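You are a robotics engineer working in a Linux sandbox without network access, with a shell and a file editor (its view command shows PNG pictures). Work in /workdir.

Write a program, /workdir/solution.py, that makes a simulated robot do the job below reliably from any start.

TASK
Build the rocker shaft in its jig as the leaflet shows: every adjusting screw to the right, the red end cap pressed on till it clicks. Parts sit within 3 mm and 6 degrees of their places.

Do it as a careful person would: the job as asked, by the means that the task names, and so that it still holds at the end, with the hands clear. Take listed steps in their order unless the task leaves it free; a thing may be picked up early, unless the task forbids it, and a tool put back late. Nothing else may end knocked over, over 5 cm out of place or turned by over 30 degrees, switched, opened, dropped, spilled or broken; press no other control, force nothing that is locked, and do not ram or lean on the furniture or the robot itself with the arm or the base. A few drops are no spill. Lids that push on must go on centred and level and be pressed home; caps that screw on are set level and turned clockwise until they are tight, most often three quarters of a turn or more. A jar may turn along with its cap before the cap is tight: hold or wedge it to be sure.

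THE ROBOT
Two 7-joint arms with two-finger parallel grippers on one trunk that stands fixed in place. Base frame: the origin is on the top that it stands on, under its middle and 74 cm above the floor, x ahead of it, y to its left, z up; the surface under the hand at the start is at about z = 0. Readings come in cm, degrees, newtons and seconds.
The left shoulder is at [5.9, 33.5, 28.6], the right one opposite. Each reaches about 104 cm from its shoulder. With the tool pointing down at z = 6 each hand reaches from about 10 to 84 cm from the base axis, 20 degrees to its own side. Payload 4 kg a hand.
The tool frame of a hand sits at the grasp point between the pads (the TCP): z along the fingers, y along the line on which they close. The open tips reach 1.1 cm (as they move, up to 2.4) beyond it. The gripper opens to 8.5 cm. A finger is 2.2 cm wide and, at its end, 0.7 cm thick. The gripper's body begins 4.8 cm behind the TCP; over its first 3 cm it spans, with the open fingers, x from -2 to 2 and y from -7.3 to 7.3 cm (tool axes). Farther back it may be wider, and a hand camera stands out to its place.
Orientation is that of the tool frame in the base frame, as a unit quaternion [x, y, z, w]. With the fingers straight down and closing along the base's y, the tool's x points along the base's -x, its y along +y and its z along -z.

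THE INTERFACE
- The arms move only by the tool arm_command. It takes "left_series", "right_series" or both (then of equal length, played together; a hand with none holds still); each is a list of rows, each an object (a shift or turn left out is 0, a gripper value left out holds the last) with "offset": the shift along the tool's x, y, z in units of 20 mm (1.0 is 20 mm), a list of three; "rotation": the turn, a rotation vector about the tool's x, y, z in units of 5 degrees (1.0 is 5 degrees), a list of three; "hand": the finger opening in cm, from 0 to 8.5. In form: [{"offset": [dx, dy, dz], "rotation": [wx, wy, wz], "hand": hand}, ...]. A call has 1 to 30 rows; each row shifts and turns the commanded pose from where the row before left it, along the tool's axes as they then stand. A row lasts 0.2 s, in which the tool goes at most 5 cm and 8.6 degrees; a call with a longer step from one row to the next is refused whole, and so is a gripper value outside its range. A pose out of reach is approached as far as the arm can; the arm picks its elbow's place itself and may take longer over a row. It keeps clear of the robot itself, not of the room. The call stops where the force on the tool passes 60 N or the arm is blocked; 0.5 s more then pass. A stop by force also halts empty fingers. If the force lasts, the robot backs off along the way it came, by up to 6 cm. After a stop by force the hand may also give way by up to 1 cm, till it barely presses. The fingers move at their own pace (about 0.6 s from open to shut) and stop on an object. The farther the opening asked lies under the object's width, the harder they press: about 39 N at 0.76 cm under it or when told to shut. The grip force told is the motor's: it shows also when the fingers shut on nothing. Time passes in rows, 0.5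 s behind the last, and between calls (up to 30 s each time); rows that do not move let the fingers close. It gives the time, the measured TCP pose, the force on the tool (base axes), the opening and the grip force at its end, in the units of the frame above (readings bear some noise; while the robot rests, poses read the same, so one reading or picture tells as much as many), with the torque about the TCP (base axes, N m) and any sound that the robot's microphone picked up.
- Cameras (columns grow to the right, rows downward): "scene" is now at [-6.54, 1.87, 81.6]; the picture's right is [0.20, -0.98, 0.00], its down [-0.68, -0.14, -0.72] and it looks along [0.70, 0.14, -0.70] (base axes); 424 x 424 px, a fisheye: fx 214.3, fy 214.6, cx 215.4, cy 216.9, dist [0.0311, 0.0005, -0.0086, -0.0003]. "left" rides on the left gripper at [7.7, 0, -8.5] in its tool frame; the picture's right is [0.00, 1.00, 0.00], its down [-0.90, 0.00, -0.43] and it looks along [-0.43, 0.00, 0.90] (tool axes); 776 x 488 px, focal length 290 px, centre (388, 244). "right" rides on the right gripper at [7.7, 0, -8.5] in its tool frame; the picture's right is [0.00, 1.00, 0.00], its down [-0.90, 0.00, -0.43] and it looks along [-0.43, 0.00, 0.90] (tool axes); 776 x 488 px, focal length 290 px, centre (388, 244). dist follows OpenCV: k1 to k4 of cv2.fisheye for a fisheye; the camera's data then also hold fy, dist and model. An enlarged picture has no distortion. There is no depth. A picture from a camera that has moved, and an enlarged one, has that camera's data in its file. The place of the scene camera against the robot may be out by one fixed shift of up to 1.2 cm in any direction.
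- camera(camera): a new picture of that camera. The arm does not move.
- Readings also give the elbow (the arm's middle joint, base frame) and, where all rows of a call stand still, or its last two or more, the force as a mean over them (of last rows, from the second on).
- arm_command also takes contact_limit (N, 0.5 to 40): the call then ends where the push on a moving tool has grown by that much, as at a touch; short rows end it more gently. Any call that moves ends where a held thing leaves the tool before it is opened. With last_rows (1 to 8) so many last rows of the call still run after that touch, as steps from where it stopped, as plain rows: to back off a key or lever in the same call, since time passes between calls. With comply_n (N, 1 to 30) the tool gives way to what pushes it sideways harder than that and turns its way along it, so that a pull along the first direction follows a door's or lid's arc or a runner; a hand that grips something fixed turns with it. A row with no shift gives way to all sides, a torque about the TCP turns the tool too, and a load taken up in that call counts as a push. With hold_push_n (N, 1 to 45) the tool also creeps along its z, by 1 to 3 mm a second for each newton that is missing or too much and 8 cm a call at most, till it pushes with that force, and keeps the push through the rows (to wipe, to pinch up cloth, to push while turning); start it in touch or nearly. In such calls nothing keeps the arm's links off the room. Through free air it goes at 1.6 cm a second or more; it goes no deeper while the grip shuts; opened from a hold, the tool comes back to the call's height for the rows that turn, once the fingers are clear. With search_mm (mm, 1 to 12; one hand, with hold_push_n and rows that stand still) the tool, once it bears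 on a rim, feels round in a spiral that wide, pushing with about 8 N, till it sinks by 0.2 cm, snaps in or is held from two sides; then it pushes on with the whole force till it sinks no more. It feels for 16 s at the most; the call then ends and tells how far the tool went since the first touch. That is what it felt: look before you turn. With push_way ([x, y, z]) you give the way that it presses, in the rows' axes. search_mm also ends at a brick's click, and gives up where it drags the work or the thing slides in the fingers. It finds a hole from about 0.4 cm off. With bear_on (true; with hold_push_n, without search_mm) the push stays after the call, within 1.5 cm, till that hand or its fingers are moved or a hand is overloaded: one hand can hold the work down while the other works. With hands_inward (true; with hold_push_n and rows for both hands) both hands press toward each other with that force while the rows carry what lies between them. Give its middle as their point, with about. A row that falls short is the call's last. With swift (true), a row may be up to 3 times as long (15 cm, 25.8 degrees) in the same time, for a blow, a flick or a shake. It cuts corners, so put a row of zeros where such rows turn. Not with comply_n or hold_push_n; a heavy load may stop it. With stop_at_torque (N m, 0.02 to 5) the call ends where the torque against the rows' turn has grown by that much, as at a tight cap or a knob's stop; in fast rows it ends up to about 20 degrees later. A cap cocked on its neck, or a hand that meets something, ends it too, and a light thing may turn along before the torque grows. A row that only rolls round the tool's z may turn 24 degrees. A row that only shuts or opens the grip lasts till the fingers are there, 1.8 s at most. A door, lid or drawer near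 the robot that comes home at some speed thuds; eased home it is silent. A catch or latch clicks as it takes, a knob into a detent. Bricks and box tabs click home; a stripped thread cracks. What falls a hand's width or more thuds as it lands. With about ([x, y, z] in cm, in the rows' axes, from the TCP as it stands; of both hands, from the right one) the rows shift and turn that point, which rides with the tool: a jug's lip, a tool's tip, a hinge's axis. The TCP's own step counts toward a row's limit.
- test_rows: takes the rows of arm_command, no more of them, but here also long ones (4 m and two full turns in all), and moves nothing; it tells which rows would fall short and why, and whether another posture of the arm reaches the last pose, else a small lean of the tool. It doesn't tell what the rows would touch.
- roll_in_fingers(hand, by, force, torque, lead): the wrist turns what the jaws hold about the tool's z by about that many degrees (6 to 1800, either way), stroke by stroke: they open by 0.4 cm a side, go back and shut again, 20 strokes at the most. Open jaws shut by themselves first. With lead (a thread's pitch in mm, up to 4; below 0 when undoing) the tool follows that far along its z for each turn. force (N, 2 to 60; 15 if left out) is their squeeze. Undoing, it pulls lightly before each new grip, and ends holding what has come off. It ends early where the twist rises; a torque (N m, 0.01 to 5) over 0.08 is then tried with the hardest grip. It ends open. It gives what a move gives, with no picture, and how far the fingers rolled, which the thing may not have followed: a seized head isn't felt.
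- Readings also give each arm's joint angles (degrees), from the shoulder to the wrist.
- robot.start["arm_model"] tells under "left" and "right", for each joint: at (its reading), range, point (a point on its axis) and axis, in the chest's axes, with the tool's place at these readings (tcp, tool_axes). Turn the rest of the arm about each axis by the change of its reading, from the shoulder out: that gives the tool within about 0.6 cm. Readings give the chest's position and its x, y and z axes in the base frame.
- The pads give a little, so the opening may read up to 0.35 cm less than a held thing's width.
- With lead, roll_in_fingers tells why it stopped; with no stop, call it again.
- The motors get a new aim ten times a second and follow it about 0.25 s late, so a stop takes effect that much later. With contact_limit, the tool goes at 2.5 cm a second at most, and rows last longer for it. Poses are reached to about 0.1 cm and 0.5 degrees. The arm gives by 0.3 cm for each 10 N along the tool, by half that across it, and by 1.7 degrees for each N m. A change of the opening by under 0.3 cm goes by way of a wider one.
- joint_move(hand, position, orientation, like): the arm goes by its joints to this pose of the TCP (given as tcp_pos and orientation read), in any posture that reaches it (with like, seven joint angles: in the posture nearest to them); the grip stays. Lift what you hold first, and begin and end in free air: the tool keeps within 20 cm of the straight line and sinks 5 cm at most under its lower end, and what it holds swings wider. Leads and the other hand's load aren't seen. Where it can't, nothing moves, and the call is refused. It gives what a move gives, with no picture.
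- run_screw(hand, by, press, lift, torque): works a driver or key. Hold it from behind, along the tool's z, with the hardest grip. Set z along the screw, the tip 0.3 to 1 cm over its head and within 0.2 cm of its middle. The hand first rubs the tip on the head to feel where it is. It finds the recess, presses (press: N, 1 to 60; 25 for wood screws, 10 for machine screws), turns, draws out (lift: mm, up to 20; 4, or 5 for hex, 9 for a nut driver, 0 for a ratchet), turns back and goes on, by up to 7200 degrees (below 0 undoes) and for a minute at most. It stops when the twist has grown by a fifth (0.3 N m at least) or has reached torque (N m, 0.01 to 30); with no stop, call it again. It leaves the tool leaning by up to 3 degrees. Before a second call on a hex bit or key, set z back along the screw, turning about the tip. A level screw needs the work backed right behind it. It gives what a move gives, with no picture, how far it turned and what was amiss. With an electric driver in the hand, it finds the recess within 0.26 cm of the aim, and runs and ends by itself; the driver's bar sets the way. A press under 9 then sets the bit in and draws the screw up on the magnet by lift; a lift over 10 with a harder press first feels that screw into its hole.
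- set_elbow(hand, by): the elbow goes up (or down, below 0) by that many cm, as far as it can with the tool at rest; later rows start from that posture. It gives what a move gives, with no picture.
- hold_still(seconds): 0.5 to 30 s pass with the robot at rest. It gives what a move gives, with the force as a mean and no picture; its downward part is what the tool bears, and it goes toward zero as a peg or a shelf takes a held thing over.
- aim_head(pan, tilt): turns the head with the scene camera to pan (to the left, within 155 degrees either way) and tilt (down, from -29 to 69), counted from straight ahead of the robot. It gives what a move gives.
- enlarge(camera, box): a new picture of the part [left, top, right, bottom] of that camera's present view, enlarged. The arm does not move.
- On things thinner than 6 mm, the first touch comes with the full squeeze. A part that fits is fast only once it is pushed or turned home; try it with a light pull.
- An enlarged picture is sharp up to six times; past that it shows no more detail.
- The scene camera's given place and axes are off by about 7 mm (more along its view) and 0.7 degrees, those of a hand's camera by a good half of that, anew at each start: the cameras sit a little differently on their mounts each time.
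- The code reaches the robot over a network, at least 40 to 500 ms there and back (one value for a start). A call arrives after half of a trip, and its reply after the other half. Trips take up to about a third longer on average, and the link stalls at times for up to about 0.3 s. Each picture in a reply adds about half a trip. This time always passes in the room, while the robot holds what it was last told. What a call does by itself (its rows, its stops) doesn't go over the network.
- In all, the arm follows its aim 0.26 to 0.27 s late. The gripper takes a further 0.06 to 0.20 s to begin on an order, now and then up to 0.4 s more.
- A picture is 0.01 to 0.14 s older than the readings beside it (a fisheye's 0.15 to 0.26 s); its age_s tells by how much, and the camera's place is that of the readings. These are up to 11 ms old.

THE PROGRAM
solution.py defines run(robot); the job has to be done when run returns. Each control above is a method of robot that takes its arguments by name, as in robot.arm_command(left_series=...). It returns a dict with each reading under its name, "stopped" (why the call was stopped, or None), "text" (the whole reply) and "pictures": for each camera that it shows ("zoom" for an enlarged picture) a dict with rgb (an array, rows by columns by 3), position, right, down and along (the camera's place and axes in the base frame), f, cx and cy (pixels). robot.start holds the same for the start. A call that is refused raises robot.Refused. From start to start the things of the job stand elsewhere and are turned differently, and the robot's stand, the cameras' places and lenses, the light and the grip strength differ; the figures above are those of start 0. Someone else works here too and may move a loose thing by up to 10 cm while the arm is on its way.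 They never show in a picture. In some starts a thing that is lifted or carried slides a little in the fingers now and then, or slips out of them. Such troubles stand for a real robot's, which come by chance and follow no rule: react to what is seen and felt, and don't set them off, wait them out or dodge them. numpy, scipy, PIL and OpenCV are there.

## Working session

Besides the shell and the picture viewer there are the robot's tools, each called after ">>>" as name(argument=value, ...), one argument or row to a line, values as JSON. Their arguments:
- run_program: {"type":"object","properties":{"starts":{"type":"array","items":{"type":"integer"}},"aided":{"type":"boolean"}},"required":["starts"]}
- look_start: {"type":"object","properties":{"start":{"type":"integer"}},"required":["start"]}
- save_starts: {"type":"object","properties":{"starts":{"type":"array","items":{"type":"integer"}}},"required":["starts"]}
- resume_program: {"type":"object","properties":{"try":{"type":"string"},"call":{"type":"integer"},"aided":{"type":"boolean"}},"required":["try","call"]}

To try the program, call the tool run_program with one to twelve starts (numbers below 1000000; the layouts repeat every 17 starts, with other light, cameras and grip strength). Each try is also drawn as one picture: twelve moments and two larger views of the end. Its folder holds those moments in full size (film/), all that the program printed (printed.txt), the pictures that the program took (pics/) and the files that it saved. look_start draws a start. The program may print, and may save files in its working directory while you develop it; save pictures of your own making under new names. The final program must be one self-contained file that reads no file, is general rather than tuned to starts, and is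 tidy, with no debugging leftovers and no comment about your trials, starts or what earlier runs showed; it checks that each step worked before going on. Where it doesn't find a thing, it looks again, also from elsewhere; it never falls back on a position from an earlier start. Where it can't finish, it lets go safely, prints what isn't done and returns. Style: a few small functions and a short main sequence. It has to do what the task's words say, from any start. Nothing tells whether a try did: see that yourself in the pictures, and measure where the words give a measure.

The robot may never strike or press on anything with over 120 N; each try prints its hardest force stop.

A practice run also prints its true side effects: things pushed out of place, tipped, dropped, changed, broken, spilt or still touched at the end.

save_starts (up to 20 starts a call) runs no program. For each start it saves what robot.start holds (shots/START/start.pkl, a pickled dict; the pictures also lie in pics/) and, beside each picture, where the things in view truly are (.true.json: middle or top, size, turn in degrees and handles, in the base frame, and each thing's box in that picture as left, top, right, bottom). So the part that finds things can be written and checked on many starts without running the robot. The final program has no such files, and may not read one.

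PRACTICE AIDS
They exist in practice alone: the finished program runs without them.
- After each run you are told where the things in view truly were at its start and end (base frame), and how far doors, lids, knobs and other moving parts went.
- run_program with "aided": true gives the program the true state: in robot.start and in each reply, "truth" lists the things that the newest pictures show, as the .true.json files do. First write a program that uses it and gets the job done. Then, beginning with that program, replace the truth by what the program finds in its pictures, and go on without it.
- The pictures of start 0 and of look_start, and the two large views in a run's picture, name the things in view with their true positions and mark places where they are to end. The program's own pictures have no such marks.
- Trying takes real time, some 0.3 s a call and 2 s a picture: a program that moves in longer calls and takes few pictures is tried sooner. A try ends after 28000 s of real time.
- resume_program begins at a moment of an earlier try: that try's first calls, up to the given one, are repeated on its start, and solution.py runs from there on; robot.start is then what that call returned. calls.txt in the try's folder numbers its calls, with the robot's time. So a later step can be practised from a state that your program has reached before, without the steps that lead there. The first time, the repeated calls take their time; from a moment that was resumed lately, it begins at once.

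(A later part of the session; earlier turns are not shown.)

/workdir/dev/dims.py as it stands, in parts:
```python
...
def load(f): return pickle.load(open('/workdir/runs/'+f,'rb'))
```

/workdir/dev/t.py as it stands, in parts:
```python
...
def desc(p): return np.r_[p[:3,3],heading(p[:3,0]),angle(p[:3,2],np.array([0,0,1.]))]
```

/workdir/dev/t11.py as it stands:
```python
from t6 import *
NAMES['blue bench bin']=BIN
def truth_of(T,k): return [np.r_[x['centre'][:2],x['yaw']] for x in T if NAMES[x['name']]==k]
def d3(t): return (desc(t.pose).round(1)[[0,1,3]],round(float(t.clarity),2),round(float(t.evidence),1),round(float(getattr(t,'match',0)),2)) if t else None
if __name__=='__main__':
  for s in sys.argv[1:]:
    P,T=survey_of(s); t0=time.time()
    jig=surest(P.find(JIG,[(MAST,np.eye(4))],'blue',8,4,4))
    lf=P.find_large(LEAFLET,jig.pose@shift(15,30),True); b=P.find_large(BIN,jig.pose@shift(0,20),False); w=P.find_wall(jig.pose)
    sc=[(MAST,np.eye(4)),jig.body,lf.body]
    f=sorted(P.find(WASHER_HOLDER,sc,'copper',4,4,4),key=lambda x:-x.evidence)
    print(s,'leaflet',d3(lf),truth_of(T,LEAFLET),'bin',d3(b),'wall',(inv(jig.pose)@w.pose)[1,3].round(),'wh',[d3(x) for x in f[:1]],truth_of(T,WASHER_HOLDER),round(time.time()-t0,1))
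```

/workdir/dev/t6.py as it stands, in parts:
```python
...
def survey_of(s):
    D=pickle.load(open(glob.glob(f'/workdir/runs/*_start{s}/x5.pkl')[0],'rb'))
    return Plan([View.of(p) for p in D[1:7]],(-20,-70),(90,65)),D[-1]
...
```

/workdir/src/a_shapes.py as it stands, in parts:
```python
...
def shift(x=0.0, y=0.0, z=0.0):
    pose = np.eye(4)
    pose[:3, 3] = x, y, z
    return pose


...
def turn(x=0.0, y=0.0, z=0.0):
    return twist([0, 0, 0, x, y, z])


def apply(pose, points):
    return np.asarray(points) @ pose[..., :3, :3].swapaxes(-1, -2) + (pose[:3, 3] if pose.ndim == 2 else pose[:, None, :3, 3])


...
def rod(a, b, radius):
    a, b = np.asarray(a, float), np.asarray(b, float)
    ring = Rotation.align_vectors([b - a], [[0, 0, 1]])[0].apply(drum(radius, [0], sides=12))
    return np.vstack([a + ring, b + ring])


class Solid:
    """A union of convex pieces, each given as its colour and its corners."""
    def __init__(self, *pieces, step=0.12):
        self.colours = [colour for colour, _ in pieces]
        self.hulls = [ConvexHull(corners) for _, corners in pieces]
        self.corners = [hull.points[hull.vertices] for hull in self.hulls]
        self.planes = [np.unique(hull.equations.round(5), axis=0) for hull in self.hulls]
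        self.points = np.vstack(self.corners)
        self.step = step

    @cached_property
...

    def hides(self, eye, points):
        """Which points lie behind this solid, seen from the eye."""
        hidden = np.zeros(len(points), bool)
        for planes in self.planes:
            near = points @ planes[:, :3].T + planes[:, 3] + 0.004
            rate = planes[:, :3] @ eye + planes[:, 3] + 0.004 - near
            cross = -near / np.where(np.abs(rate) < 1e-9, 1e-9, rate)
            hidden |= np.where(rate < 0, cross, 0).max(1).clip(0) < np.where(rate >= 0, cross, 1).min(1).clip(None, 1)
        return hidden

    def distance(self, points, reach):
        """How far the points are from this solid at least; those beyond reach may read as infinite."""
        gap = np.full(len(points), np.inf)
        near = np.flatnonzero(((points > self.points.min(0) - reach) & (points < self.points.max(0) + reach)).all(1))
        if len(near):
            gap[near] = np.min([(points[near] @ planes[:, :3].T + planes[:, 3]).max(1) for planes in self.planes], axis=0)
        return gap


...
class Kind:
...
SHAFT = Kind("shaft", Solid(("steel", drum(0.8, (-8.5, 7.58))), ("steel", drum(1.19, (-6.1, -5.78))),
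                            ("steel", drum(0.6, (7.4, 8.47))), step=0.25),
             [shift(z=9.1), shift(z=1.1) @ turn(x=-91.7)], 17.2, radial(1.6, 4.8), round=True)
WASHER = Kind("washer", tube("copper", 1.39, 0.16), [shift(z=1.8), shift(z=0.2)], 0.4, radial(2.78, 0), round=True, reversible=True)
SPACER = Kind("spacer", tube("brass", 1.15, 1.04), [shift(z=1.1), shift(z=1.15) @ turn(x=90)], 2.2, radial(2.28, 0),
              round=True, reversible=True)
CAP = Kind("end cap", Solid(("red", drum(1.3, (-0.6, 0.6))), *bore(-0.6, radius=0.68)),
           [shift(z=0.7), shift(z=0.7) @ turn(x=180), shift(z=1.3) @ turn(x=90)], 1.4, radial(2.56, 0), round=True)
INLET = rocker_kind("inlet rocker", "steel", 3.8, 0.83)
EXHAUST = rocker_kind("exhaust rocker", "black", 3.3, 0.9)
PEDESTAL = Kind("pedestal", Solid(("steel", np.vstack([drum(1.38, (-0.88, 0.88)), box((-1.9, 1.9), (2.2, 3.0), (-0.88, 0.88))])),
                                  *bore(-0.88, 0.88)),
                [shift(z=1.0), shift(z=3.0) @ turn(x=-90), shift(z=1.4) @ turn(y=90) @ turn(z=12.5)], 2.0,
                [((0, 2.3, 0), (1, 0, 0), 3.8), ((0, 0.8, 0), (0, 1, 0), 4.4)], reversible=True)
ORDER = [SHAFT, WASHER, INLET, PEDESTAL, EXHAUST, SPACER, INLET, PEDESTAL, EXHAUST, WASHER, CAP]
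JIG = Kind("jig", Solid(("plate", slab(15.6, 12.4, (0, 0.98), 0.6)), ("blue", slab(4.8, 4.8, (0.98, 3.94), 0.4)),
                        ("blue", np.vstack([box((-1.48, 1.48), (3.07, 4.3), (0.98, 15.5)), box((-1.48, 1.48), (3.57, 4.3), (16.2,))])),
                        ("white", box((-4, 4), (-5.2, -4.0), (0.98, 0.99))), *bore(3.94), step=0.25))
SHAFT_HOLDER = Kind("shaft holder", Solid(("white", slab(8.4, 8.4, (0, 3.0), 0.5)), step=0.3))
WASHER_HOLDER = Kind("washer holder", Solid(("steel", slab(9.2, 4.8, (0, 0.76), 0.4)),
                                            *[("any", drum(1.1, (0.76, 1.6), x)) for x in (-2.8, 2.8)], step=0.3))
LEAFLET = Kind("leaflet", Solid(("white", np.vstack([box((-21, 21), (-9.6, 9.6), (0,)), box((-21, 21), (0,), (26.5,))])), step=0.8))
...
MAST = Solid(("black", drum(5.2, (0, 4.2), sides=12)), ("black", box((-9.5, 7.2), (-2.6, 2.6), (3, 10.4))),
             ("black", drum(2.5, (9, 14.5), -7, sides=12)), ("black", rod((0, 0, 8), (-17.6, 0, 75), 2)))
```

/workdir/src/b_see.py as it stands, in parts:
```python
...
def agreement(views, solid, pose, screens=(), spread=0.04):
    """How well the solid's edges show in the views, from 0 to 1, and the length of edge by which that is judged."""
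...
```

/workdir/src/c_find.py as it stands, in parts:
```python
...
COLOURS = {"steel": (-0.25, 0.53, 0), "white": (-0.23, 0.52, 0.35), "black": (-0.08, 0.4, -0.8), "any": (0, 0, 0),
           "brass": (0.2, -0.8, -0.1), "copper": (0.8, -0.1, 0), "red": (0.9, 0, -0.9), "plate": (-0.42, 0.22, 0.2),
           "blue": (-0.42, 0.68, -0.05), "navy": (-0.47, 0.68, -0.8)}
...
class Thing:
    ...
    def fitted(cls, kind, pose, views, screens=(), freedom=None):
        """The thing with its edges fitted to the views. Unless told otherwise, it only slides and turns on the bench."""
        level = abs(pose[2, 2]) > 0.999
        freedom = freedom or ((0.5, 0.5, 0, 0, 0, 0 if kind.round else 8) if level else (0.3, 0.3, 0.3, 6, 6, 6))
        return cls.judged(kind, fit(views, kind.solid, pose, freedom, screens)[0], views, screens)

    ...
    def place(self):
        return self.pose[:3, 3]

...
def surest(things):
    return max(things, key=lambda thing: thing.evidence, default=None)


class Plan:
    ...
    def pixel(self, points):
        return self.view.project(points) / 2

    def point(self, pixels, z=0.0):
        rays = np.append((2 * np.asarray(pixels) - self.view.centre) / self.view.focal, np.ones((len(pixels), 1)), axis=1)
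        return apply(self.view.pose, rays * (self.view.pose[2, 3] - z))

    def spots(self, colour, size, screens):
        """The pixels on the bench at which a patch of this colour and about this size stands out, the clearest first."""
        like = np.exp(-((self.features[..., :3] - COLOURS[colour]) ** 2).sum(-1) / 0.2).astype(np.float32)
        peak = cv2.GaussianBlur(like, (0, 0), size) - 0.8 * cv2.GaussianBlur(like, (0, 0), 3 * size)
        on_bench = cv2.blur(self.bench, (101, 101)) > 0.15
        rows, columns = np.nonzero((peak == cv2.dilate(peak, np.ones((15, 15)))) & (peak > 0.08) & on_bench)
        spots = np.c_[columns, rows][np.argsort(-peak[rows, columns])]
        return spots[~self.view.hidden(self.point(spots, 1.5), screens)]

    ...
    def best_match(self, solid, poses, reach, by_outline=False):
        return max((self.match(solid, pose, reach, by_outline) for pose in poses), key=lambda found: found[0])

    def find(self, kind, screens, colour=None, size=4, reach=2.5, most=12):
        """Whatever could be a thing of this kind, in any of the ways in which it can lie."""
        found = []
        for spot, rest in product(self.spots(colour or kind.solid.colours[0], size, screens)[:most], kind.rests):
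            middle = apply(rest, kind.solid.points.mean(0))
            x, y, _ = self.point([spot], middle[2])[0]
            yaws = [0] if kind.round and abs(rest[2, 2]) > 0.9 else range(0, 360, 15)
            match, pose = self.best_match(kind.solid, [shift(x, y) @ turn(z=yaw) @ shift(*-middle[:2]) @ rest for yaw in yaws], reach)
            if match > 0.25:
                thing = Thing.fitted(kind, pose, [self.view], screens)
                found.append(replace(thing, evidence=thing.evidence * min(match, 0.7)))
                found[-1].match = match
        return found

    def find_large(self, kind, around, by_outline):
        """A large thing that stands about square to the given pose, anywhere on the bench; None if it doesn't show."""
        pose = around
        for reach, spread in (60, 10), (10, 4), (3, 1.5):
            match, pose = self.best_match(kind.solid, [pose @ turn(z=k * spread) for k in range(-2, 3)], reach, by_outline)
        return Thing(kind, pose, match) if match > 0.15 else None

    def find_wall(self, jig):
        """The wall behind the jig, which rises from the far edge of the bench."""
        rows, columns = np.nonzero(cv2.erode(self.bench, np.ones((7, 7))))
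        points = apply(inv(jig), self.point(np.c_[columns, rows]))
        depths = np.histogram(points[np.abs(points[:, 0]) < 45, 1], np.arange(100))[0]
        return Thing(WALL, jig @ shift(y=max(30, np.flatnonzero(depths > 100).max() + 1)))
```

```bash
cd /workdir; python3 - <<'E'
s=open('src/c_find.py').read()
i=s.index('    def find_large'); j=s.index('    def find_wall')
s=s[:i]+'''    def find_leaflet(self, jig):
        pose = jig @ shift(y=25)
        for reach, spread in (60, 12), (8, 4), (3, 1.5):
            match, pose = self.best_match(LEAFLET.solid, [pose @ turn(z=k * spread) for k in range(-2, 3)], reach, by_outline=True)
        return Thing(LEAFLET, pose) if match > 0.12 else None

    def find_bin(self):
        """All the room that the dark blue bin could take up."""
        navy = (norm(self.features[..., :2] - COLOURS["navy"][:2], axis=-1) < 0.12) & (self.features[..., 2] < -0.4)
        outlines = cv2.findContours(navy.astype(np.uint8), cv2.RETR_EXTERNAL, cv2.CHAIN_APPROX_SIMPLE)[0]
        largest = max(outlines, key=cv2.contourArea, default=None)
        if largest is not None and cv2.contourArea(largest) > 800:
            corners = cv2.boxPoints(cv2.minAreaRect(largest))
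            return Thing(Kind("bin", Solid(("navy", np.vstack([self.point(corners, z) for z in (0, 8)])))), np.eye(4))

'''+s[j:]
s=s.replace('if match > 0.25:','if match > 0.2:')
s+='''

def sorted_out(things):
    """The things that show well enough; of those that claim the same place, only the surest."""
    kept = []
    for thing in sorted(things, key=lambda thing: -thing.evidence):
        middle = apply(thing.pose, thing.kind.solid.points.mean(0))
        if thing.clarity > 0.33 and thing.evidence > 0.5 and all(
                other.kind.solid.distance(apply(inv(other.pose), [middle]), 1)[0] > 0.7 for other in kept):
            kept.append(thing)
    return kept
'''
open('src/c_find.py','w').write(s)
s=open('src/a_shapes.py').read()
import re
s=re.sub(r'BIN = Kind.*\n','',s)
open('src/a_shapes.py','w').write(s)
E
cd dev; sed -i "s/^NAMES\['blue bench bin'\]=BIN/NAMES['blue bench bin']=None/" t11.py; cat > t12.py <<'E'
from t11 import *
for s in sys.argv[1:]:
    P,T=survey_of(s); t0=time.time()
    sc=[(MAST,np.eye(4))]+[(Solid(("white",rod((5.9,y,0),(5.9,y,35),5.5))),np.eye(4)) for y in (33.5,-33.5)]
    jig=surest(P.find(JIG,sc,'blue',8,4,4))
    lf=P.find_leaflet(jig.pose); b=P.find_bin(); w=P.find_wall(jig.pose)
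    sc+=[jig.body,lf.body,w.body,b.body]
    sh=surest(P.find(SHAFT_HOLDER,sc,None,14,5,4)); wh=surest(P.find(WASHER_HOLDER,sc,'copper',4,4,4))
    sc+=[sh.body,wh.body]
    shaft=Thing.fitted(SHAFT,sh.pose@SHAFT.rests[0],[P.view],sc); sc.append(shaft.body)
    t1=time.time(); F=[]
    for k in (WASHER,SPACER,CAP,INLET,EXHAUST,PEDESTAL): F+=P.find(k,sc)
    K=sorted_out(F)
    print(s,'bin',b.kind.solid.points.min(0).round(),b.kind.solid.points.max(0).round(),'shaft',d3(shaft),round(t1-t0,1),round(time.time()-t1,1),len(K))
    for x in K:
        tr=[t for t in truth_of(T,x.kind) if norm(t[:2]-x.place[:2])<4]
        dy=(desc(x.pose)[3]-tr[0][2]+180)%360-180 if tr and not x.kind.round else 0
        ok=tr and x.pose[2,2]>.99 and abs(dy)<5 and abs(x.place[2]-x.kind.rests[0][2,3])<.1
        if not ok or x.evidence<1.2 or x.clarity<.42: print('    ','ok ' if ok else 'BAD',x.kind.name,desc(x.pose).round(1),d3(x)[1:],round(dy,1),[(desc(y.pose)[[2,4]].round(1),d3(y)[1:]) for y in F if y is not x and y.kind==x.kind and norm(y.place-x.place)<2])
    for k in (WASHER,SPACER,CAP,INLET,EXHAUST,PEDESTAL):
        for t in truth_of(T,k):
            if not any(x.kind==k and norm(t[:2]-x.place[:2])<4 for x in K): print('     MISS',k.name,t,[d3(y) for y in F if y.kind==k and norm(y.place[:2]-t[:2])<4])
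E
(python3 t12.py $(seq 17 25) > /tmp/a.txt 2>&1 & python3 t12.py $(seq 26 33) > /tmp/b.txt 2>&1; wait); cat /tmp/a.txt /tmp/b.txt | sed 's/np.float64//g; s/array//g' | cut -c1-260 | head -120
```

```text
17 bin [61. 39. -0.] [85. 65.  8.] shaft (([49.1, 11. , 70.3]), 0.48, 9.7, 0.0) 1.6 12.0 12
     BAD pedestal [ 37.7  17.8   3.1 159.8  96.4] (0.42, 2.7, 0.63) 0 [(([ 3.1, 96.4]), (0.42, 2.6, 0.64)), (([ 1.4, 89. ]), (0.38, 2.4, 0.68)), (([ 1.3, 89.1]), (0.38, 2.3, 0.68))]
     BAD pedestal [15.   1.6  3.  89.7 91.1] (0.4, 1.9, 0.61) -166.3 []
     BAD pedestal [ 20.4  21.9   3.  122.   96.9] (0.39, 1.8, 0.56) 0 [(([ 3. , 95.1]), (0.36, 1.3, 0.55)), (([ 1.4, 81.6]), (0.34, 1.3, 0.55))]
     BAD pedestal [33.8 28.1  3.1 93.3 92.1] (0.36, 1.4, 0.53) 170.3 [(([ 1.3, 75.8]), (0.37, 2.2, 0.59))]
     MISS washer [  36.8  -16.6 -107. ] []
     MISS washer [  35.2  -22.  -107. ] []
18 bin [57. 29. -0.] [91. 60.  8.] shaft (([46.2, 12. ,  4.1]), 0.54, 12.0, 0.0) 1.6 12.4 11
     BAD pedestal [18.3 28.6  2.9 84.1 89.3] (0.43, 2.6, 0.64) 0 [(([ 1.4, 95.6]), (0.5, 3.7, 0.58)), (([1., 0.]), (0.45, 3.1, 0.57)), (([ 2.9, 89.5]), (0.43, 2.6, 0.64)), (([ 1.4, 98.4]), (0.49, 3.5, 0.59))]
     BAD pedestal [32.8 16.5  2.9 99.4 87.8] (0.33, 1.4, 0.63) 0 [(([1., 0.]), (0.36, 1.9, 0.59)), (([1., 0.]), (0.36, 1.9, 0.58)), (([ 2.9, 88.2]), (0.32, 1.1, 0.62)), (([ 1.4, 93.6]), (0.36, 1.5, 0.58))]
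     BAD pedestal [  37.3    0.8    1.3 -124.2   87.2] (0.39, 1.2, 0.43) 0 [(([1., 0.]), (0.33, 0.7, 0.4)), (([ 2.9, 93.7]), (0.32, 0.5, 0.4))]
     MISS washer [ 41.2 -24.9 -77. ] []
     MISS washer [ 42.4 -30.4 -77. ] []
19 bin [53. 38. -0.] [85. 66.  8.] shaft (([39.8, 17.8, 75.1]), 0.54, 11.6, 0.0) 1.5 11.6 10
     BAD pedestal [ 33.1  28.    3.  137.4  91.2] (0.34, 1.7, 0.72) 0 [(([ 3. , 90.2]), (0.31, 1.2, 0.73)), (([ 1.6, 98. ]), (0.37, 2.0, 0.65))]
     BAD pedestal [ 36.1  40.3   3.  133.   96.3] (0.33, 1.6, 0.72) 0 [(([ 2.9, 88.7]), (0.3, 1.0, 0.71))]
     BAD pedestal [ 27.3  11.9   1.3 149.3  81.7] (0.36, 0.6, 0.31) 0 [(([1., 0.]), (0.2, -0.3, 0.26))]
     MISS washer [ 38.2 -10.3 -61. ] []
     MISS washer [ 40.9 -15.2 -61. ] []
     MISS pedestal [53.1 20.3 28. ] []
20 bin [50. 41. -0.] [81. 66.  8.] shaft (([44.7, 21.9, 12.3]), 0.37, 4.8, 0.0) 1.6 12.1 13
     BAD pedestal [ 14.8   5.1   3.  155.4  92.9] (0.49, 2.8, 0.58) 0.4 []
     BAD exhaust rocker [ 13.1  -1.5   0.8  31.4 180. ] (0.49, 2.6, 0.23) -1.6 [(([  0.8, 180. ]), (0.49, 2.4, 0.22))]
     BAD pedestal [ 72.2   8.8   1.4 161.3  84.5] (0.39, 2.0, 0.47) 0 [(([1., 0.]), (0.3, 0.4, 0.24))]
     BAD pedestal [28.5 23.3  3.1  4.1 85.5] (0.37, 1.8, 0.65) 0 [(([ 2.9, 88.8]), (0.31, 0.9, 0.65)), (([ 1.4, 97.8]), (0.44, 2.9, 0.64))]
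     BAD pedestal [ 18.6  27.    3.  172.   84.5] (0.34, 1.2, 0.56) 0 [(([ 3. , 95.3]), (0.34, 1.1, 0.53)), (([ 1.4, 80.2]), (0.39, 1.9, 0.56))]
     BAD pedestal [-15.6 -10.6   1.4 113.1  95. ] (0.37, 0.9, 0.46) 0 []
     MISS washer [ 35.   -7.6 -94. ] []
     MISS washer [ 34.5 -13.2 -94. ] []
21 bin [11. 26.  0.] [36. 53.  8.] shaft (([36.1, -1.7, 37.1]), 0.54, 10.6, 0.0) 1.5 11.3 13
     BAD pedestal [ -0.8 -19.7   2.9  -1.   94.2] (0.46, 2.3, 0.55) 0 [(([ 1.4, 88. ]), (0.35, 1.2, 0.51))]
     BAD pedestal [ 1.6 10.3  3.  30.5 87.4] (0.46, 1.7, 0.65) 0 []
     BAD pedestal [ -6.  -13.6   3.   -3.1  95.6] (0.37, 1.4, 0.65) 173.9 [(([ 1.3, 89.2]), (0.34, 1.3, 0.64))]
     BAD pedestal [  2.8 -19.7   3.  133.   87.6] (0.41, 1.3, 0.42) 0 [(([ 1.5, 92.8]), (0.37, 1.3, 0.45))]
     BAD pedestal [ 4.1 11.8  3.  -0.7 88.5] (0.35, 1.0, 0.49) 0 []
     MISS washer [ 38.4 -15.4 -44. ] []
     MISS washer [ 42.5 -19.2 -44. ] []
22 bin [14. 26.  0.] [44. 56.  8.] shaft (([23.8, -2.8, 41. ]), 0.62, 11.7, 0.0) 1.5 12.4 16
     BAD pedestal [ 28.2 -31.1   3.1  64.6  90.5] (0.39, 2.5, 0.68) -5.4 []
     BAD pedestal [ 11.6 -25.6   2.9 160.5  86.1] (0.46, 2.2, 0.51) 0 [(([ 1.3, 91.8]), (0.48, 3.2, 0.55)), (([ 2.9, 87.5]), (0.44, 2.0, 0.51)), (([ 1.3, 91.8]), (0.48, 3.0, 0.53))]
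     BAD pedestal [ -3.4  -9.5   3.  162.4  84.5] (0.49, 1.8, 0.86) 179.4 []
     BAD pedestal [  6.1   7.6   3.  139.1  91.5] (0.38, 1.5, 0.59) 0 [(([ 1.3, 94.9]), (0.35, 1.4, 0.61))]
     BAD pedestal [ 31.9 -10.6   1.4 -61.7  88.7] (0.39, 1.1, 0.49) 0 [(([1., 0.]), (0.31, 0.6, 0.48)), (([ 2.9, 90.3]), (0.35, 0.7, 0.47))]
     BAD pedestal [ 9.   4.9  3.   0.  89.9] (0.35, 1.0, 0.54) 0 [(([ 1.4, 89.4]), (0.41, 2.3, 0.61))]
     BAD pedestal [ 53.2 -24.    1.3 136.2  88. ] (0.35, 1.0, 0.41) 0 []
     BAD inlet rocker [ -18.5   21.5    1.3 -138.6  105.2] (0.36, 0.9, 0.31) 0 [(([0.8, 0. ]), (0.18, -0.6, 0.27)), (([  0.8, 180. ]), (0.08, -1.5, 0.25)), (([ 1.4, 90.2]), (0.09, -1.4, 0.3))]
     MISS washer [ 52.1 -19.9 -34. ] []
     MISS washer [ 56.8 -23.1 -34. ] []
23 bin [61. 34. -0.] [86. 61.  8.] shaft (([48.9, 13.6, 68.3]), 0.56, 13.2, 0.0) 1.4 11.9 13
     BAD pedestal [13.6  7.5  2.8 94.5 95.2] (0.55, 3.5, 0.58) 0.5 [(([ 1.5, 88.8]), (0.45, 3.0, 0.61))]
     BAD pedestal [35.4 14.5  3.  42.7 91.7] (0.45, 3.3, 0.69) 0 [(([ 3. , 91.9]), (0.45, 3.2, 0.68)), (([ 1.5, 92.6]), (0.47, 3.9, 0.69)), (([ 1.4, 91.7]), (0.46, 3.7, 0.69))]
     BAD pedestal [ 6.2 18.   3.  21.5 84.4] (0.5, 2.7, 0.55) 0 []
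     BAD pedestal [ 8.5 19.   3.  16.9 87.4] (0.46, 2.3, 0.55) 0 [(([ 1.3, 85. ]), (0.46, 2.8, 0.56)), (([ 1.3, 85.5]), (0.46, 2.7, 0.55))]
     BAD pedestal [ 21.7 -18.9   2.9  73.8  99.4] (0.44, 2.2, 0.52) 5.8 [(([ 1.3, 93.9]), (0.39, 2.4, 0.66))]
     MISS washer [ 41.6  -7.3 -83. ] []
     MISS washer [ 42.4 -12.8 -83. ] []
24 bin [60. 30.  0.] [86. 57.  8.] shaft (([38.8, 14.2, 24.5]), 0.51, 9.9, 0.0) 1.5 12.1 12
     BAD pedestal [ 18.5  -1.3   3.  126.   95.5] (0.46, 2.5, 0.59) 0 [(([ 2.9, 90.8]), (0.41, 2.1, 0.6))]
     BAD pedestal [-9.7  8.7  1.4 87.  89.4] (0.44, 1.9, 0.45) 0 [(([1., 0.]), (0.23, -0.2, 0.38)), (([ 3. , 90.6]), (0.47, 1.7, 0.41))]
     BAD pedestal [36.6 33.5  2.9 -1.6 91.2] (0.36, 1.8, 0.62) 0 [(([ 1.4, 93.1]), (0.38, 2.2, 0.65))]
     BAD exhaust rocker [ 73.2   9.1   0.8 -11.7 180. ] (0.36, 1.3, 0.25) 0 [(([0.8, 0. ]), (0.31, 0.7, 0.27)), (([ 1.4, 86.8]), (0.23, -0.3, 0.29)), (([ 1.4, 94.4]), (0.26, 0.2, 0.32))]
     MISS washer [ 45.8 -20.6 -93. ] []
     MISS washer [ 45.5 -26.2 -93. ] []
25 bin [51. 31. -0.] [81. 61.  8.] shaft (([44.2, 14.7, 58.7]), 0.54, 11.8, 0.0) 1.2 10.2 13
     BAD pedestal [69.8 16.4  1.5  9.3 89.5] (0.5, 2.8, 0.38) 0 [(([ 3.2, 89.9]), (0.39, 0.9, 0.28))]
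     BAD pedestal [22.5 13.8  3.  93.8 83.8] (0.38, 2.1, 0.66) 0 [(([ 1.5, 88. ]), (0.4, 2.7, 0.67)), (([ 3. , 85.4]), (0.33, 1.2, 0.6)), (([ 1.4, 98.8]), (0.34, 1.6, 0.68))]
     BAD pedestal [ 24.5  29.9   2.9 134.2  88.7] (0.35, 1.8, 0.71) 0 [(([1., 0.]), (0.43, 3.2, 0.61)), (([ 2.9, 88.5]), (0.34, 1.7, 0.74)), (([1., 0.]), (0.36, 2.0, 0.62)), (([ 1.4, 89.4]), (0.37, 1.9, 0.62))]
     BAD pedestal [ 24.  -13.7   2.9  -2.8  97.3] (0.39, 1.7, 0.57) -160.8 []
     BAD exhaust rocker [72.4 15.2  1.3 -9.5 88. ] (0.34, 1.3, 0.31) 0 [(([0.8, 0. ]), (0.27, 0.2, 0.23)), (([  0.8, 180. ]), (0.28, 0.3, 0.23)), (([ 1.4, 82.1]), (0.24, -0.1, 0.26))]
     MISS washer [  47.3  -12.5 -116. ] []
     MISS washer [  44.8  -17.5 -116. ] []
26 bin [56. 36. -0.] [87. 66.  8.] shaft (([44. , 21.9, 10.7]), 0.49, 10.2, 0.0) 1.7 12.4 13
     BAD pedestal [ 24.4  30.5   3.  122.3  86.9] (0.36, 1.9, 0.68) 0 [(([ 1.3, 93.9]), (0.46, 2.8, 0.56)), (([ 3. , 86.8]), (0.35, 1.7, 0.64)), (([ 1.3, 91.7]), (0.4, 2.0, 0.53))]
     BAD pedestal [22.3 21.3  3.  85.8 89.1] (0.36, 1.6, 0.64) 0 [(([ 3., 89.]), (0.36, 1.5, 0.62)), (([ 1.5, 87.7]), (0.36, 1.4, 0.58))]
     BAD pedestal [ 39.2 -20.4   2.9  55.6  96.9] (0.33, 1.4, 0.67) -152.4 []
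     BAD pedestal [ 10.6  31.    1.  -22.8   0. ] (0.48, 1.2, 0.37) 0 []
     BAD pedestal [  7.2  28.4   1.4  55.6 102.3] (0.33, 0.5, 0.38) 0 []
     MISS washer [ 42.9  -5.4 -62. ] []
     MISS washer [ 45.5 -10.3 -62. ] []
27 bin [54. 35. -0.] [84. 65.  8.] shaft (([47.3,  8.7, 75.1]), 0.49, 10.1, 0.0) 1.6 11.7 11
     BAD pedestal [13.7  2.4  3.  36.4 98.6] (0.52, 2.5, 0.72) -0.6 []
     BAD pedestal [ 26.5  20.2   3.  105.9  88.6] (0.36, 1.7, 0.63) 0 [(([ 2.9, 93.7]), (0.36, 1.6, 0.64)), (([1., 0.]), (0.35, 1.7, 0.53)), (([ 1.4, 96.4]), (0.32, 1.1, 0.59))]
     BAD pedestal [ 72.4  25.1   1.4 -29.1  82.1] (0.34, 0.9, 0.36) 0 [(([1., 0.]), (0.23, -0.1, 0.22)), (([ 2.9, 89. ]), (0.33, 0.4, 0.25))]
     MISS washer [ 33.1  -7.3 -88. ] []
     MISS washer [ 33.4 -12.9 -88. ] []
28 bin [54. 35. -0.] [86. 65.  8.] shaft (([43.4, 19.8, 29.8]), 0.53, 11.6, 0.0) 1.6 11.1 11
     BAD pedestal [ 11.2   3.4   3.1 154.4  91.9] (0.46, 2.3, 0.56) 0 []
     BAD pedestal [  8.4   4.9   3.  131.6  91.3] (0.43, 1.7, 0.51) 0 []
     BAD pedestal [ 26.   35.3   3.  136.   90.6] (0.35, 1.5, 0.58) 0 [(([ 3. , 90.3]), (0.35, 1.5, 0.59)), (([ 1.5, 91.9]), (0.36, 1.8, 0.6))]
     MISS washer [ 44.9  -4.4 -69. ] []
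     MISS washer [ 46.9  -9.6 -69. ] []
29 bin [57. 37. -0.] [90. 66.  8.] shaft (([47.3, 20.5, 67.1]), 0.51, 11.3, 0.0) 1.5 11.6 12
     BAD pedestal [16.9 24.   2.9 14.  83.4] (0.41, 2.2, 0.62) 0 [(([ 3. , 86.1]), (0.38, 1.8, 0.62)), (([1., 0.]), (0.35, 1.8, 0.61)), (([ 1.4, 86.9]), (0.44, 2.8, 0.6))]
     BAD pedestal [78.2 27.8  3.  18.6 90.5] (0.44, 1.7, 0.28) 0 []
     BAD pedestal [29.8 19.   2.8 80.4 90.3] (0.35, 1.4, 0.64) 0 [(([1., 0.]), (0.35, 1.8, 0.63)), (([ 3. , 91.4]), (0.32, 1.1, 0.64)), (([ 1.4, 93.6]), (0.4, 2.7, 0.67)), (([1., 0.]), (0.35, 1.9, 0.64))]
     BAD pedestal [-8.2 11.   3.  89.3 91.8] (0.4, 0.8, 0.3) 0 [(([ 1.4, 88.9]), (0.25, 0.0, 0.38))]
     MISS washer [  46.    -7.3 -106. ] []
     MISS washer [  44.4  -12.6 -106. ] []
30 bin [54. 38. -0.] [86. 66.  8.] shaft (([42.9, 23.3, 56.7]), 0.56, 12.7, 0.0) 1.6 11.1 12
     BAD pedestal [62.9 -5.   3.   7.  99.6] (0.61, 5.2, 0.51) 0 []
     BAD end cap [ 55.5 -19.8   1.3 144.4 100.2] (0.42, 2.0, 0.92) 0 [(([0.7, 0. ]), (0.37, 0.8, 0.46)), (([  0.7, 180. ]), (0.3, 0.5, 0.48))]
     BAD pedestal [18.4  9.   3.  89.8 90.2] (0.34, 1.3, 0.63) 0 [(([ 1.5, 87.5]), (0.42, 2.8, 0.66))]
     BAD end cap [ 57.  -42.1   1.3 -37.2  94. ] (0.42, 0.9, 0.39) 0 [(([0.7, 0. ]), (0.42, 0.6, 0.23)), (([  0.7, 180. ]), (0.39, 0.7, 0.26))]
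     MISS washer [ 41.1  -5.6 -93. ] []
     MISS washer [ 40.8 -11.2 -93. ] []
31 bin [54. 28.  0.] [84. 56.  8.] shaft (([42.6, 11.1, 71.7]), 0.5, 10.0, 0.0) 1.4 11.5 13
     ok  exhaust rocker [  23.8  -34.5    0.8 -179.1    0. ] (0.42, 3.7, 0.46) 4.9 [(([  0.8, 180. ]), (0.4, 3.2, 0.44)), (([ 1.2, 88.5]), (0.4, 2.5, 0.4)), (([ 1.3, 98.4]), (0.36, 1.5, 0.33))]
     BAD pedestal [29.3 22.7  3.  15.6 87.6] (0.45, 3.2, 0.72) 0 [(([ 3. , 85.8]), (0.39, 2.1, 0.68)), (([ 1.5, 89.4]), (0.41, 2.7, 0.65))]
     BAD pedestal [ 27.3  13.9   3.  116.9  84.9] (0.49, 3.1, 0.52) -4.1 []
     BAD pedestal [19.4 29.5  3.  84.8 95.1] (0.45, 2.6, 0.58) 0 [(([ 1.4, 96.3]), (0.49, 3.7, 0.6))]
     BAD pedestal [ 17.9 -15.6   2.9  71.9  93.4] (0.37, 1.4, 0.53) 5.9 [(([ 1.4, 91.5]), (0.38, 2.0, 0.61))]
     BAD pedestal [-10.   10.9   3.   89.8  90.4] (0.4, 0.9, 0.33) 0 [(([ 1.4, 90.1]), (0.21, -0.2, 0.41))]
     MISS washer [ 43.2 -15.  -74. ] []
     MISS washer [ 44.8 -20.4 -74. ] []
32 bin [55. 37. -0.] [87. 66.  8.] shaft (([51.5, 19.5,  5. ]), 0.5, 11.0, 0.0) 1.4 10.5 10
     BAD pedestal [ 7.9 16.8  2.9 26.9 84.9] (0.51, 1.6, 0.54) 0 []
     BAD pedestal [  83.6   26.9    1.  -173.9    0. ] (0.44, 0.7, 0.52) 0 [(([ 1.5, 87. ]), (0.12, -0.8, 0.52))]
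     MISS washer [  35.   -17.5 -112. ] []
     MISS washer [  32.9  -22.7 -112. ] []
33 bin [15. 33.  0.] [35. 55.  8.] shaft (([33.6,  4.4, 56.4]), 0.57, 11.3, 0.0) 1.6 11.7 14
```

```bash
cd /workdir; python3 - <<'E'
s=open('src/a_shapes.py').read()
i=s.index('    def hides(self'); j=s.index('    def distance(self')
s=s[:i]+'''    def hides(self, eye, points):
        """Which points lie behind this solid, seen from the eye."""
        def behind(planes, points):
            near = points @ planes[:, :3].T + planes[:, 3] + 0.004
            rate = planes[:, :3] @ eye + planes[:, 3] + 0.004 - near
            cross = -near / np.where(np.abs(rate) < 1e-9, 1e-9, rate)
            return np.where(rate < 0, cross, 0).max(1, initial=0) < np.where(rate >= 0, cross, 1).min(1, initial=1)

        hidden = behind(self.bounds, points)
        if hidden.any():
            hidden[hidden] = np.any([behind(planes, points[hidden]) for planes in self.planes], axis=0)
        return hidden

'''+s[j:]
s=s.replace('''        self.step = step
''','''        self.low, self.high = self.points.min(0), self.points.max(0)
        self.bounds = np.c_[np.vstack([np.eye(3), -np.eye(3)]), np.r_[-self.high, self.low]]
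        self.step = step
''').replace('(points > self.points.min(0) - reach) & (points < self.points.max(0) + reach)','(points > self.low - reach) & (points < self.high + reach)')
open('src/a_shapes.py','w').write(s)
s=open('src/c_find.py').read()
s=s.replace('self.point(spots, 1.5), screens)','self.point(spots, 2.0), screens)')
i=s.index('    def find(self'); j=s.index('    def find_leaflet')
s=s[:i]+'''    def find(self, kind, screens, rests=None, colour=None, size=4, reach=2.5, most=10):
        """Whatever could be a thing of this kind, in any of the ways in which it can lie."""
        found = []
        for spot, rest in product(self.spots(colour or kind.solid.colours[0], size, screens)[:most], rests or kind.rests):
            middle = apply(rest, (kind.solid.low + kind.solid.high) / 2)
            x, y, _ = self.point([spot], middle[2])[0]
            yaws = [0] if kind.round and abs(rest[2, 2]) > 0.9 else range(0, 360, 15)
            match, pose = self.best_match(kind.solid, [shift(x, y) @ turn(z=yaw) @ shift(*-middle[:2]) @ rest for yaw in yaws], reach)
            if match > 0.2 and not any(np.allclose(pose, other, atol=0.2) for other, _ in found):
                thing = Thing.fitted(kind, pose, [self.view], screens)
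                found.append((pose, replace(thing, evidence=thing.evidence * min(match, 0.7))))
                found[-1][1].match = match
        return [thing for _, thing in found if thing.clarity > 0.33 and thing.evidence > 0.5]

    def overlap(self, a, b):
        """The share of the smaller thing's outline that lies within the other's."""
        shapes = [cv2.convexHull(self.pixel(apply(t.pose, t.kind.solid.points)).astype(np.float32)) for t in (a, b)]
        return cv2.intersectConvexConvex(*shapes)[0] / min(map(cv2.contourArea, shapes))

    def find_parts(self, wanted, screens):
        """The surest things of the wanted kinds. Other ways to lie are tried where a part isn't found upright."""
        wanted, kept = list(wanted), []
        for upright in True, False:
            hiding = screens + [thing.body for thing in kept]
            found = [thing for kind in dict.fromkeys(wanted) for thing in self.find(kind, hiding, kind.rests[:1] if upright else None)]
            for thing in sorted(found, key=lambda thing: -thing.evidence):
                sure = thing.evidence > 0.08 * agreement([self.view], *thing.body, hiding)[1] or not upright
                if thing.kind in wanted and sure and all(self.overlap(thing, other) < 0.3 for other in kept):
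                    kept.append(thing)
                    wanted.remove(thing.kind)
        return kept

'''+s[j:]
s=s[:s.index('\n\ndef sorted_out')]
open('src/c_find.py','w').write(s)
E
cd dev; python3 - <<'E'
s=open('t12.py').read()
s=s.replace("P.find(JIG,sc,'blue',8,4,4)","P.find(JIG,sc,None,'blue',8,4,4)").replace("P.find(SHAFT_HOLDER,sc,None,14,5,4)","P.find(SHAFT_HOLDER,sc,None,None,14,5,4)").replace("P.find(WASHER_HOLDER,sc,'copper',4,4,4)","P.find(WASHER_HOLDER,sc,None,'copper',4,4,4)")
s=s.replace("    for k in (WASHER,SPACER,CAP,INLET,EXHAUST,PEDESTAL): F+=P.find(k,sc)\n    K=sorted_out(F)\n","    K=P.find_parts(ORDER[1:],sc)\n")
s=s.replace("print(s,'bin',b.kind.solid.points.min(0).round(),b.kind.solid.points.max(0).round(),'shaft',d3(shaft),","print(s,")
open('t12.py','w').write(s)
E
(python3 t12.py $(seq 17 25) > /tmp/a.txt 2>&1 & python3 t12.py $(seq 26 33) > /tmp/b.txt 2>&1; wait); cat /tmp/a.txt /tmp/b.txt | sed 's/np.float64//g; s/array//g' | cut -c1-160 | head -70
```

```text
17 1.7 2.7 10
18 1.4 2.4 10
19 1.6 4.4 9
     MISS pedestal [53.1 20.3 28. ] []
20 1.4 5.3 10
     BAD exhaust rocker [ 13.1  -1.5   0.8  31.9 180. ] (0.49, 2.6, 0.24) -1.1 []
21 1.6 2.7 10
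22 1.5 2.7 10
23 1.3 2.6 10
24 1.4 2.8 10
25 1.3 2.4 10
26 1.5 2.5 10
27 1.5 2.4 10
28 1.5 2.4 10
29 1.6 2.3 10
30 1.7 2.4 10
31 1.5 5.0 10
     BAD exhaust rocker [ 23.7 -34.3   0.8 177.3 180. ] (0.42, 3.7, 0.46) 1.3 []
32 1.4 2.6 10
33 1.5 2.8 10
```

```bash
cd /workdir; grep -h TEST runs/012_start0/printed.txt | cut -c1-330 | head -12; grep -ho "heard[^']*" runs/011_*/printed.txt | sort | uniq -c; python3 - <<'E'
import pickle,numpy as np
np.set_printoptions(precision=3,suppress=True,linewidth=170)
s=pickle.load(open('shots/0/start.pkl','rb'))
print([k for k in s]); 
for h in ('left','right'):
    m=s['arm_model'][h]; print(np.c_[np.array(m['point'])+s['chest position'],m['axis'],m['at'],m['range']]); print(m['tcp'],m['tool_axes'])
print({k:v for k,v in s['pictures']['scene'].items() if k!='rgb'})
D=pickle.load(open('runs/011_start0/x6.pkl','rb'))
d=D[2]; print({k:v for k,v in d.items() if k not in('rgb','S')}, d['S']['left_orientation'], [k for k in d['S']])
for st in range(0,17,3):
    s=pickle.load(open(f'shots/{st}/start.pkl','rb')); print([(round(p['f'],1),round(p['cx']),round(p['cy']),p['rgb'].shape) for p in s['pictures'].values()], s['left_tcp_pos'], s['right_tcp_pos'])
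E
```

```text
TEST left [array([12.3, 22.7, 25. ]), array([12.3, 22.7, 10. ]), array([12.3, 22.7,  3. ])] 1.04 {'stopped': None, 'left hand would fall short': 'row 2, 3 (row 2: joint 4 at its end (1 is at the shoulder); short by 8.0 cm and 0.0 degrees; no clear posture reaches the last pose from here; it does with the tool turned by [0.0, 30.
TEST left [array([ 3.2, 10.2, 25. ]), array([ 3.2, 10.2, 10. ]), array([ 3.2, 10.2,  3. ])] 0.57 {'stopped': None, 'every row is in reach': '', 'truth': [{'name': 'rocker shaft', 'centre': [49.6, 12.1, 9.1], 'size': [2.4, 2.4, 17.2], 'yaw': -109.0, 'tilt': 0, 'foot_top_z': [0.5, 17.7]}, {'name': 'thrust washer', 'centre': [36.8,
TEST left [array([ 1. , 19.2, 25. ]), array([ 1. , 19.2, 10. ]), array([ 1. , 19.2,  3. ])] 1.95 {'stopped': None, 'left hand would fall short': 'row 2, 3 (row 2: joint 4 at its end (1 is at the shoulder); short by 6.2 cm and 0.0 degrees; no clear posture reaches the last pose from here; it does with the tool turned by [0.0, -30
TEST left [array([-6.4, 11.6, 25. ]), array([-6.4, 11.6, 10. ]), array([-6.4, 11.6,  3. ])] 1.44 {'stopped': None, 'left hand would fall short': "row 1, 2, 3 (row 1: the arm would meet the robot's body; short by 1.7 cm and 0.0 degrees; another posture of the arm reaches the last pose)", 'truth': [{'name': 'rocker shaft', 'centre
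TEST left [array([ 7.6, 19.9, 25. ]), array([ 7.6, 19.9, 10. ]), array([ 7.6, 19.9,  3. ])] 0.98 {'stopped': None, 'left hand would fall short': 'row 2, 3 (row 2: joint 4 at its end (1 is at the shoulder); short by 7.2 cm and 0.0 degrees; no clear posture reaches the last pose from here; it does with the tool turned by [21.0, 21
TEST left [array([17.5, 27.8, 25. ]), array([17.5, 27.8, 10. ]), array([17.5, 27.8,  3. ])] 0.9 {'stopped': None, 'left hand would fall short': 'row 2, 3 (row 2: joint 4 at its end (1 is at the shoulder); short by 7.9 cm and 0.0 degrees; no clear posture reaches the last pose from here; it does with the tool turned by [0.0, 30.0
TEST left [array([11. ,  5.8, 25. ]), array([11. ,  5.8, 10. ]), array([11. ,  5.8,  3. ])] 0.52 {'stopped': None, 'every row is in reach': '', 'truth': [{'name': 'rocker shaft', 'centre': [49.6, 12.1, 9.1], 'size': [2.4, 2.4, 17.2], 'yaw': -109.0, 'tilt': 0, 'foot_top_z': [0.5, 17.7]}, {'name': 'thrust washer', 'centre': [36.8,
TEST left [array([ 12.3, -22.7,  25. ]), array([ 12.3, -22.7,  10. ]), array([ 12.3, -22.7,   3. ])] 1.37 {'stopped': None, 'left hand would fall short': 'row 2, 3 (row 2: the arm would meet the other arm; short by 13.4 cm and 0.0 degrees; no clear posture reaches the last pose from here; it does with the tool turned by [-15.0, 
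TEST left [array([ 17.5, -27.8,  25. ]), array([ 17.5, -27.8,  10. ]), array([ 17.5, -27.8,   3. ])] 1.51 {'stopped': None, 'left hand would fall short': 'row 2, 3 (row 2: the arm would meet the other arm; short by 8.3 cm and 0.0 degrees; another posture of the arm reaches the last pose)', 'truth': [{'name': 'rocker shaft', 'cen
TEST left [array([  7.6, -19.9,  25. ]), array([  7.6, -19.9,  10. ]), array([  7.6, -19.9,   3. ])] 1.35 {'stopped': None, 'left hand would fall short': 'row 2, 3 (row 2: the arm would meet the other arm; short by 14.7 cm and 0.0 degrees; no clear posture reaches the last pose from here; it does with the tool turned by [-11.0, 
TEST right [array([12.3, 22.7, 25. ]), array([12.3, 22.7, 10. ]), array([12.3, 22.7,  3. ])] 1.5 {'stopped': None, 'right hand would fall short': 'row 1, 2, 3 (row 1: the arm would meet the other arm; short by 0.3 cm and 0.0 degrees; another posture of the arm reaches the last pose)', 'truth': [{'name': 'rocker shaft', 'centre':
TEST right [array([17.5, 27.8, 25. ]), array([17.5, 27.8, 10. ]), array([17.5, 27.8,  3. ])] 1.6 {'stopped': None, 'right hand would fall short': 'row 1, 2, 3 (row 1: the arm would meet the other arm; short by 26.3 cm and 0.0 degrees; no clear posture reaches the last pose from here; it does with the tool turned by [0.0, 15.0, 0
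      2 heard: snap
      2 heard: thud
['stopped', 'text', 'time_s', 'left_tcp_pos', 'left_orientation', 'left_force', 'left_moment', 'left_width', 'left_grasp_force', 'left_joint angles', 'left_elbow', 'right_tcp_pos', 'right_orientation', 'right_force', 'right_moment', 'right_width', 'right_grasp_force', 'right_joint angles', 'right_elbow', 'chest position', 'chest axes', 'head pan, tilt', 'pictures', 'arm_model']
[[   6.03    32.99    15.76     0.       0.      -1.      -8.31  -175.     175.   ]
 [   5.95    33.52    28.59    -0.144    0.99     0.      16.53  -126.     126.   ]
 [  11.78    35.02    48.76     0.281    0.041    0.959  -43.75  -175.     175.   ]
 [  17.35    35.37    69.06     0.552    0.811   -0.197   80.55     2.     145.   ]
 [  34.11    22.98    68.24     0.821   -0.569   -0.045   11.35  -175.     175.   ]
 [  42.79    16.93    67.76     0.57     0.822    0.      87.42  -117.     117.   ]
 [  42.78    16.92    51.01    -0.       0.      -1.     145.22  -175.     175.   ]]
[42.75, 16.93, 8.22] [[-1.0, -0.0004, 0.0002], [-0.0004, 1.0, 0.0001], [-0.0002, 0.0001, -1.0]]
[[   6.03   -33.01    15.76     0.       0.       1.      18.67  -175.     175.   ]
 [   6.2    -33.52    28.59    -0.32     0.947    0.      10.36  -126.     126.   ]
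 [   9.99   -32.91    49.29    -0.17    -0.058   -0.984  -22.88  -175.     175.   ]
 [  13.15   -31.22    70.03    -0.657    0.75     0.07    82.11     2.     145.   ]
 [  28.38   -16.99    69.47    -0.751   -0.66     0.029    4.01  -175.     175.   ]
 [  36.32    -9.98    69.16    -0.66     0.751    0.      88.34  -117.     117.   ]
 [  36.31    -9.97    52.42     0.       0.       1.     138.69  -175.     175.   ]]
[36.28, -9.95, 9.62] [[-1.0, -0.0004, 0.0], [-0.0004, 1.0, 0.0], [0.0, 0.0, -1.0]]
{'position': array([-6.54,  1.87, 81.6 ]), 'right': array([ 0.195, -0.981,  0.   ]), 'down': array([-0.683, -0.136, -0.717]), 'along': array([ 0.704,  0.14 , -0.697]), 'f': 214.3, 'cx': 215.4, 'cy': 216.9, 'fy': 214.6, 'dist': array([ 0.031,  0.001, -0.009, -0.   ]), 'model': 'fisheye', 'age_s': 0.209}
{'position': array([ 29.22, -16.67,  15.46]), 'right': array([-0.001,  1.   ,  0.   ]), 'down': array([0.904, 0.001, 0.427]), 'along': array([ 0.427,  0.001, -0.904]), 'f': 791.7, 'cx': 387.0, 'cy': 210.5, 'age_s': 0.038, 'tag': 'pre thrust washer', 'hand': 'left'} [-0.001, 1.0, 0.0, -0.002] ['stopped', 'time_s', 'left_tcp_pos', 'left_orientation', 'left_force', 'left_moment', 'left_width', 'left_grasp_force', 'left_joint angles', 'left_elbow', 'right_tcp_pos', 'right_orientation', 'right_force', 'right_moment', 'right_width', 'right_grasp_force', 'right_joint angles', 'right_elbow', 'chest position', 'chest axes', 'head pan, tilt', 'truth', "left joints allow a turn about the tool's z of", 'left_mean force', 'right_mean force', 'stopped in row 12 (left hand)']
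[(214.3, 215, 217, (424, 424, 3)), (289.6, 388, 244, (488, 776, 3)), (289.6, 388, 244, (488, 776, 3))] [42.73, 16.96, 36.81] [36.28, -9.94, 38.21]
[(214.3, 215, 217, (424, 424, 3)), (289.6, 388, 244, (488, 776, 3)), (289.6, 388, 244, (488, 776, 3))] [37.8, 43.91, 36.51] [45.95, -1.07, 37.27]
[(214.3, 215, 217, (424, 424, 3)), (289.6, 388, 244, (488, 776, 3)), (289.6, 388, 244, (488, 776, 3))] [45.39, 7.47, 34.75] [40.84, -21.13, 34.01]
[(214.3, 215, 217, (424, 424, 3)), (289.6, 388, 244, (488, 776, 3)), (289.6, 388, 244, (488, 776, 3))] [34.05, 15.98, 36.93] [36.4, -9.52, 36.28]
[(214.3, 215, 217, (424, 424, 3)), (289.6, 388, 244, (488, 776, 3)), (289.6, 388, 244, (488, 776, 3))] [47.46, 26.52, 31.16] [36.62, -8.66, 33.82]
[(214.3, 215, 217, (424, 424, 3)), (289.6, 388, 244, (488, 776, 3)), (289.6, 388, 244, (488, 776, 3))] [41.72, 34.86, 39.71] [45.63, -5.74, 36.68]
```

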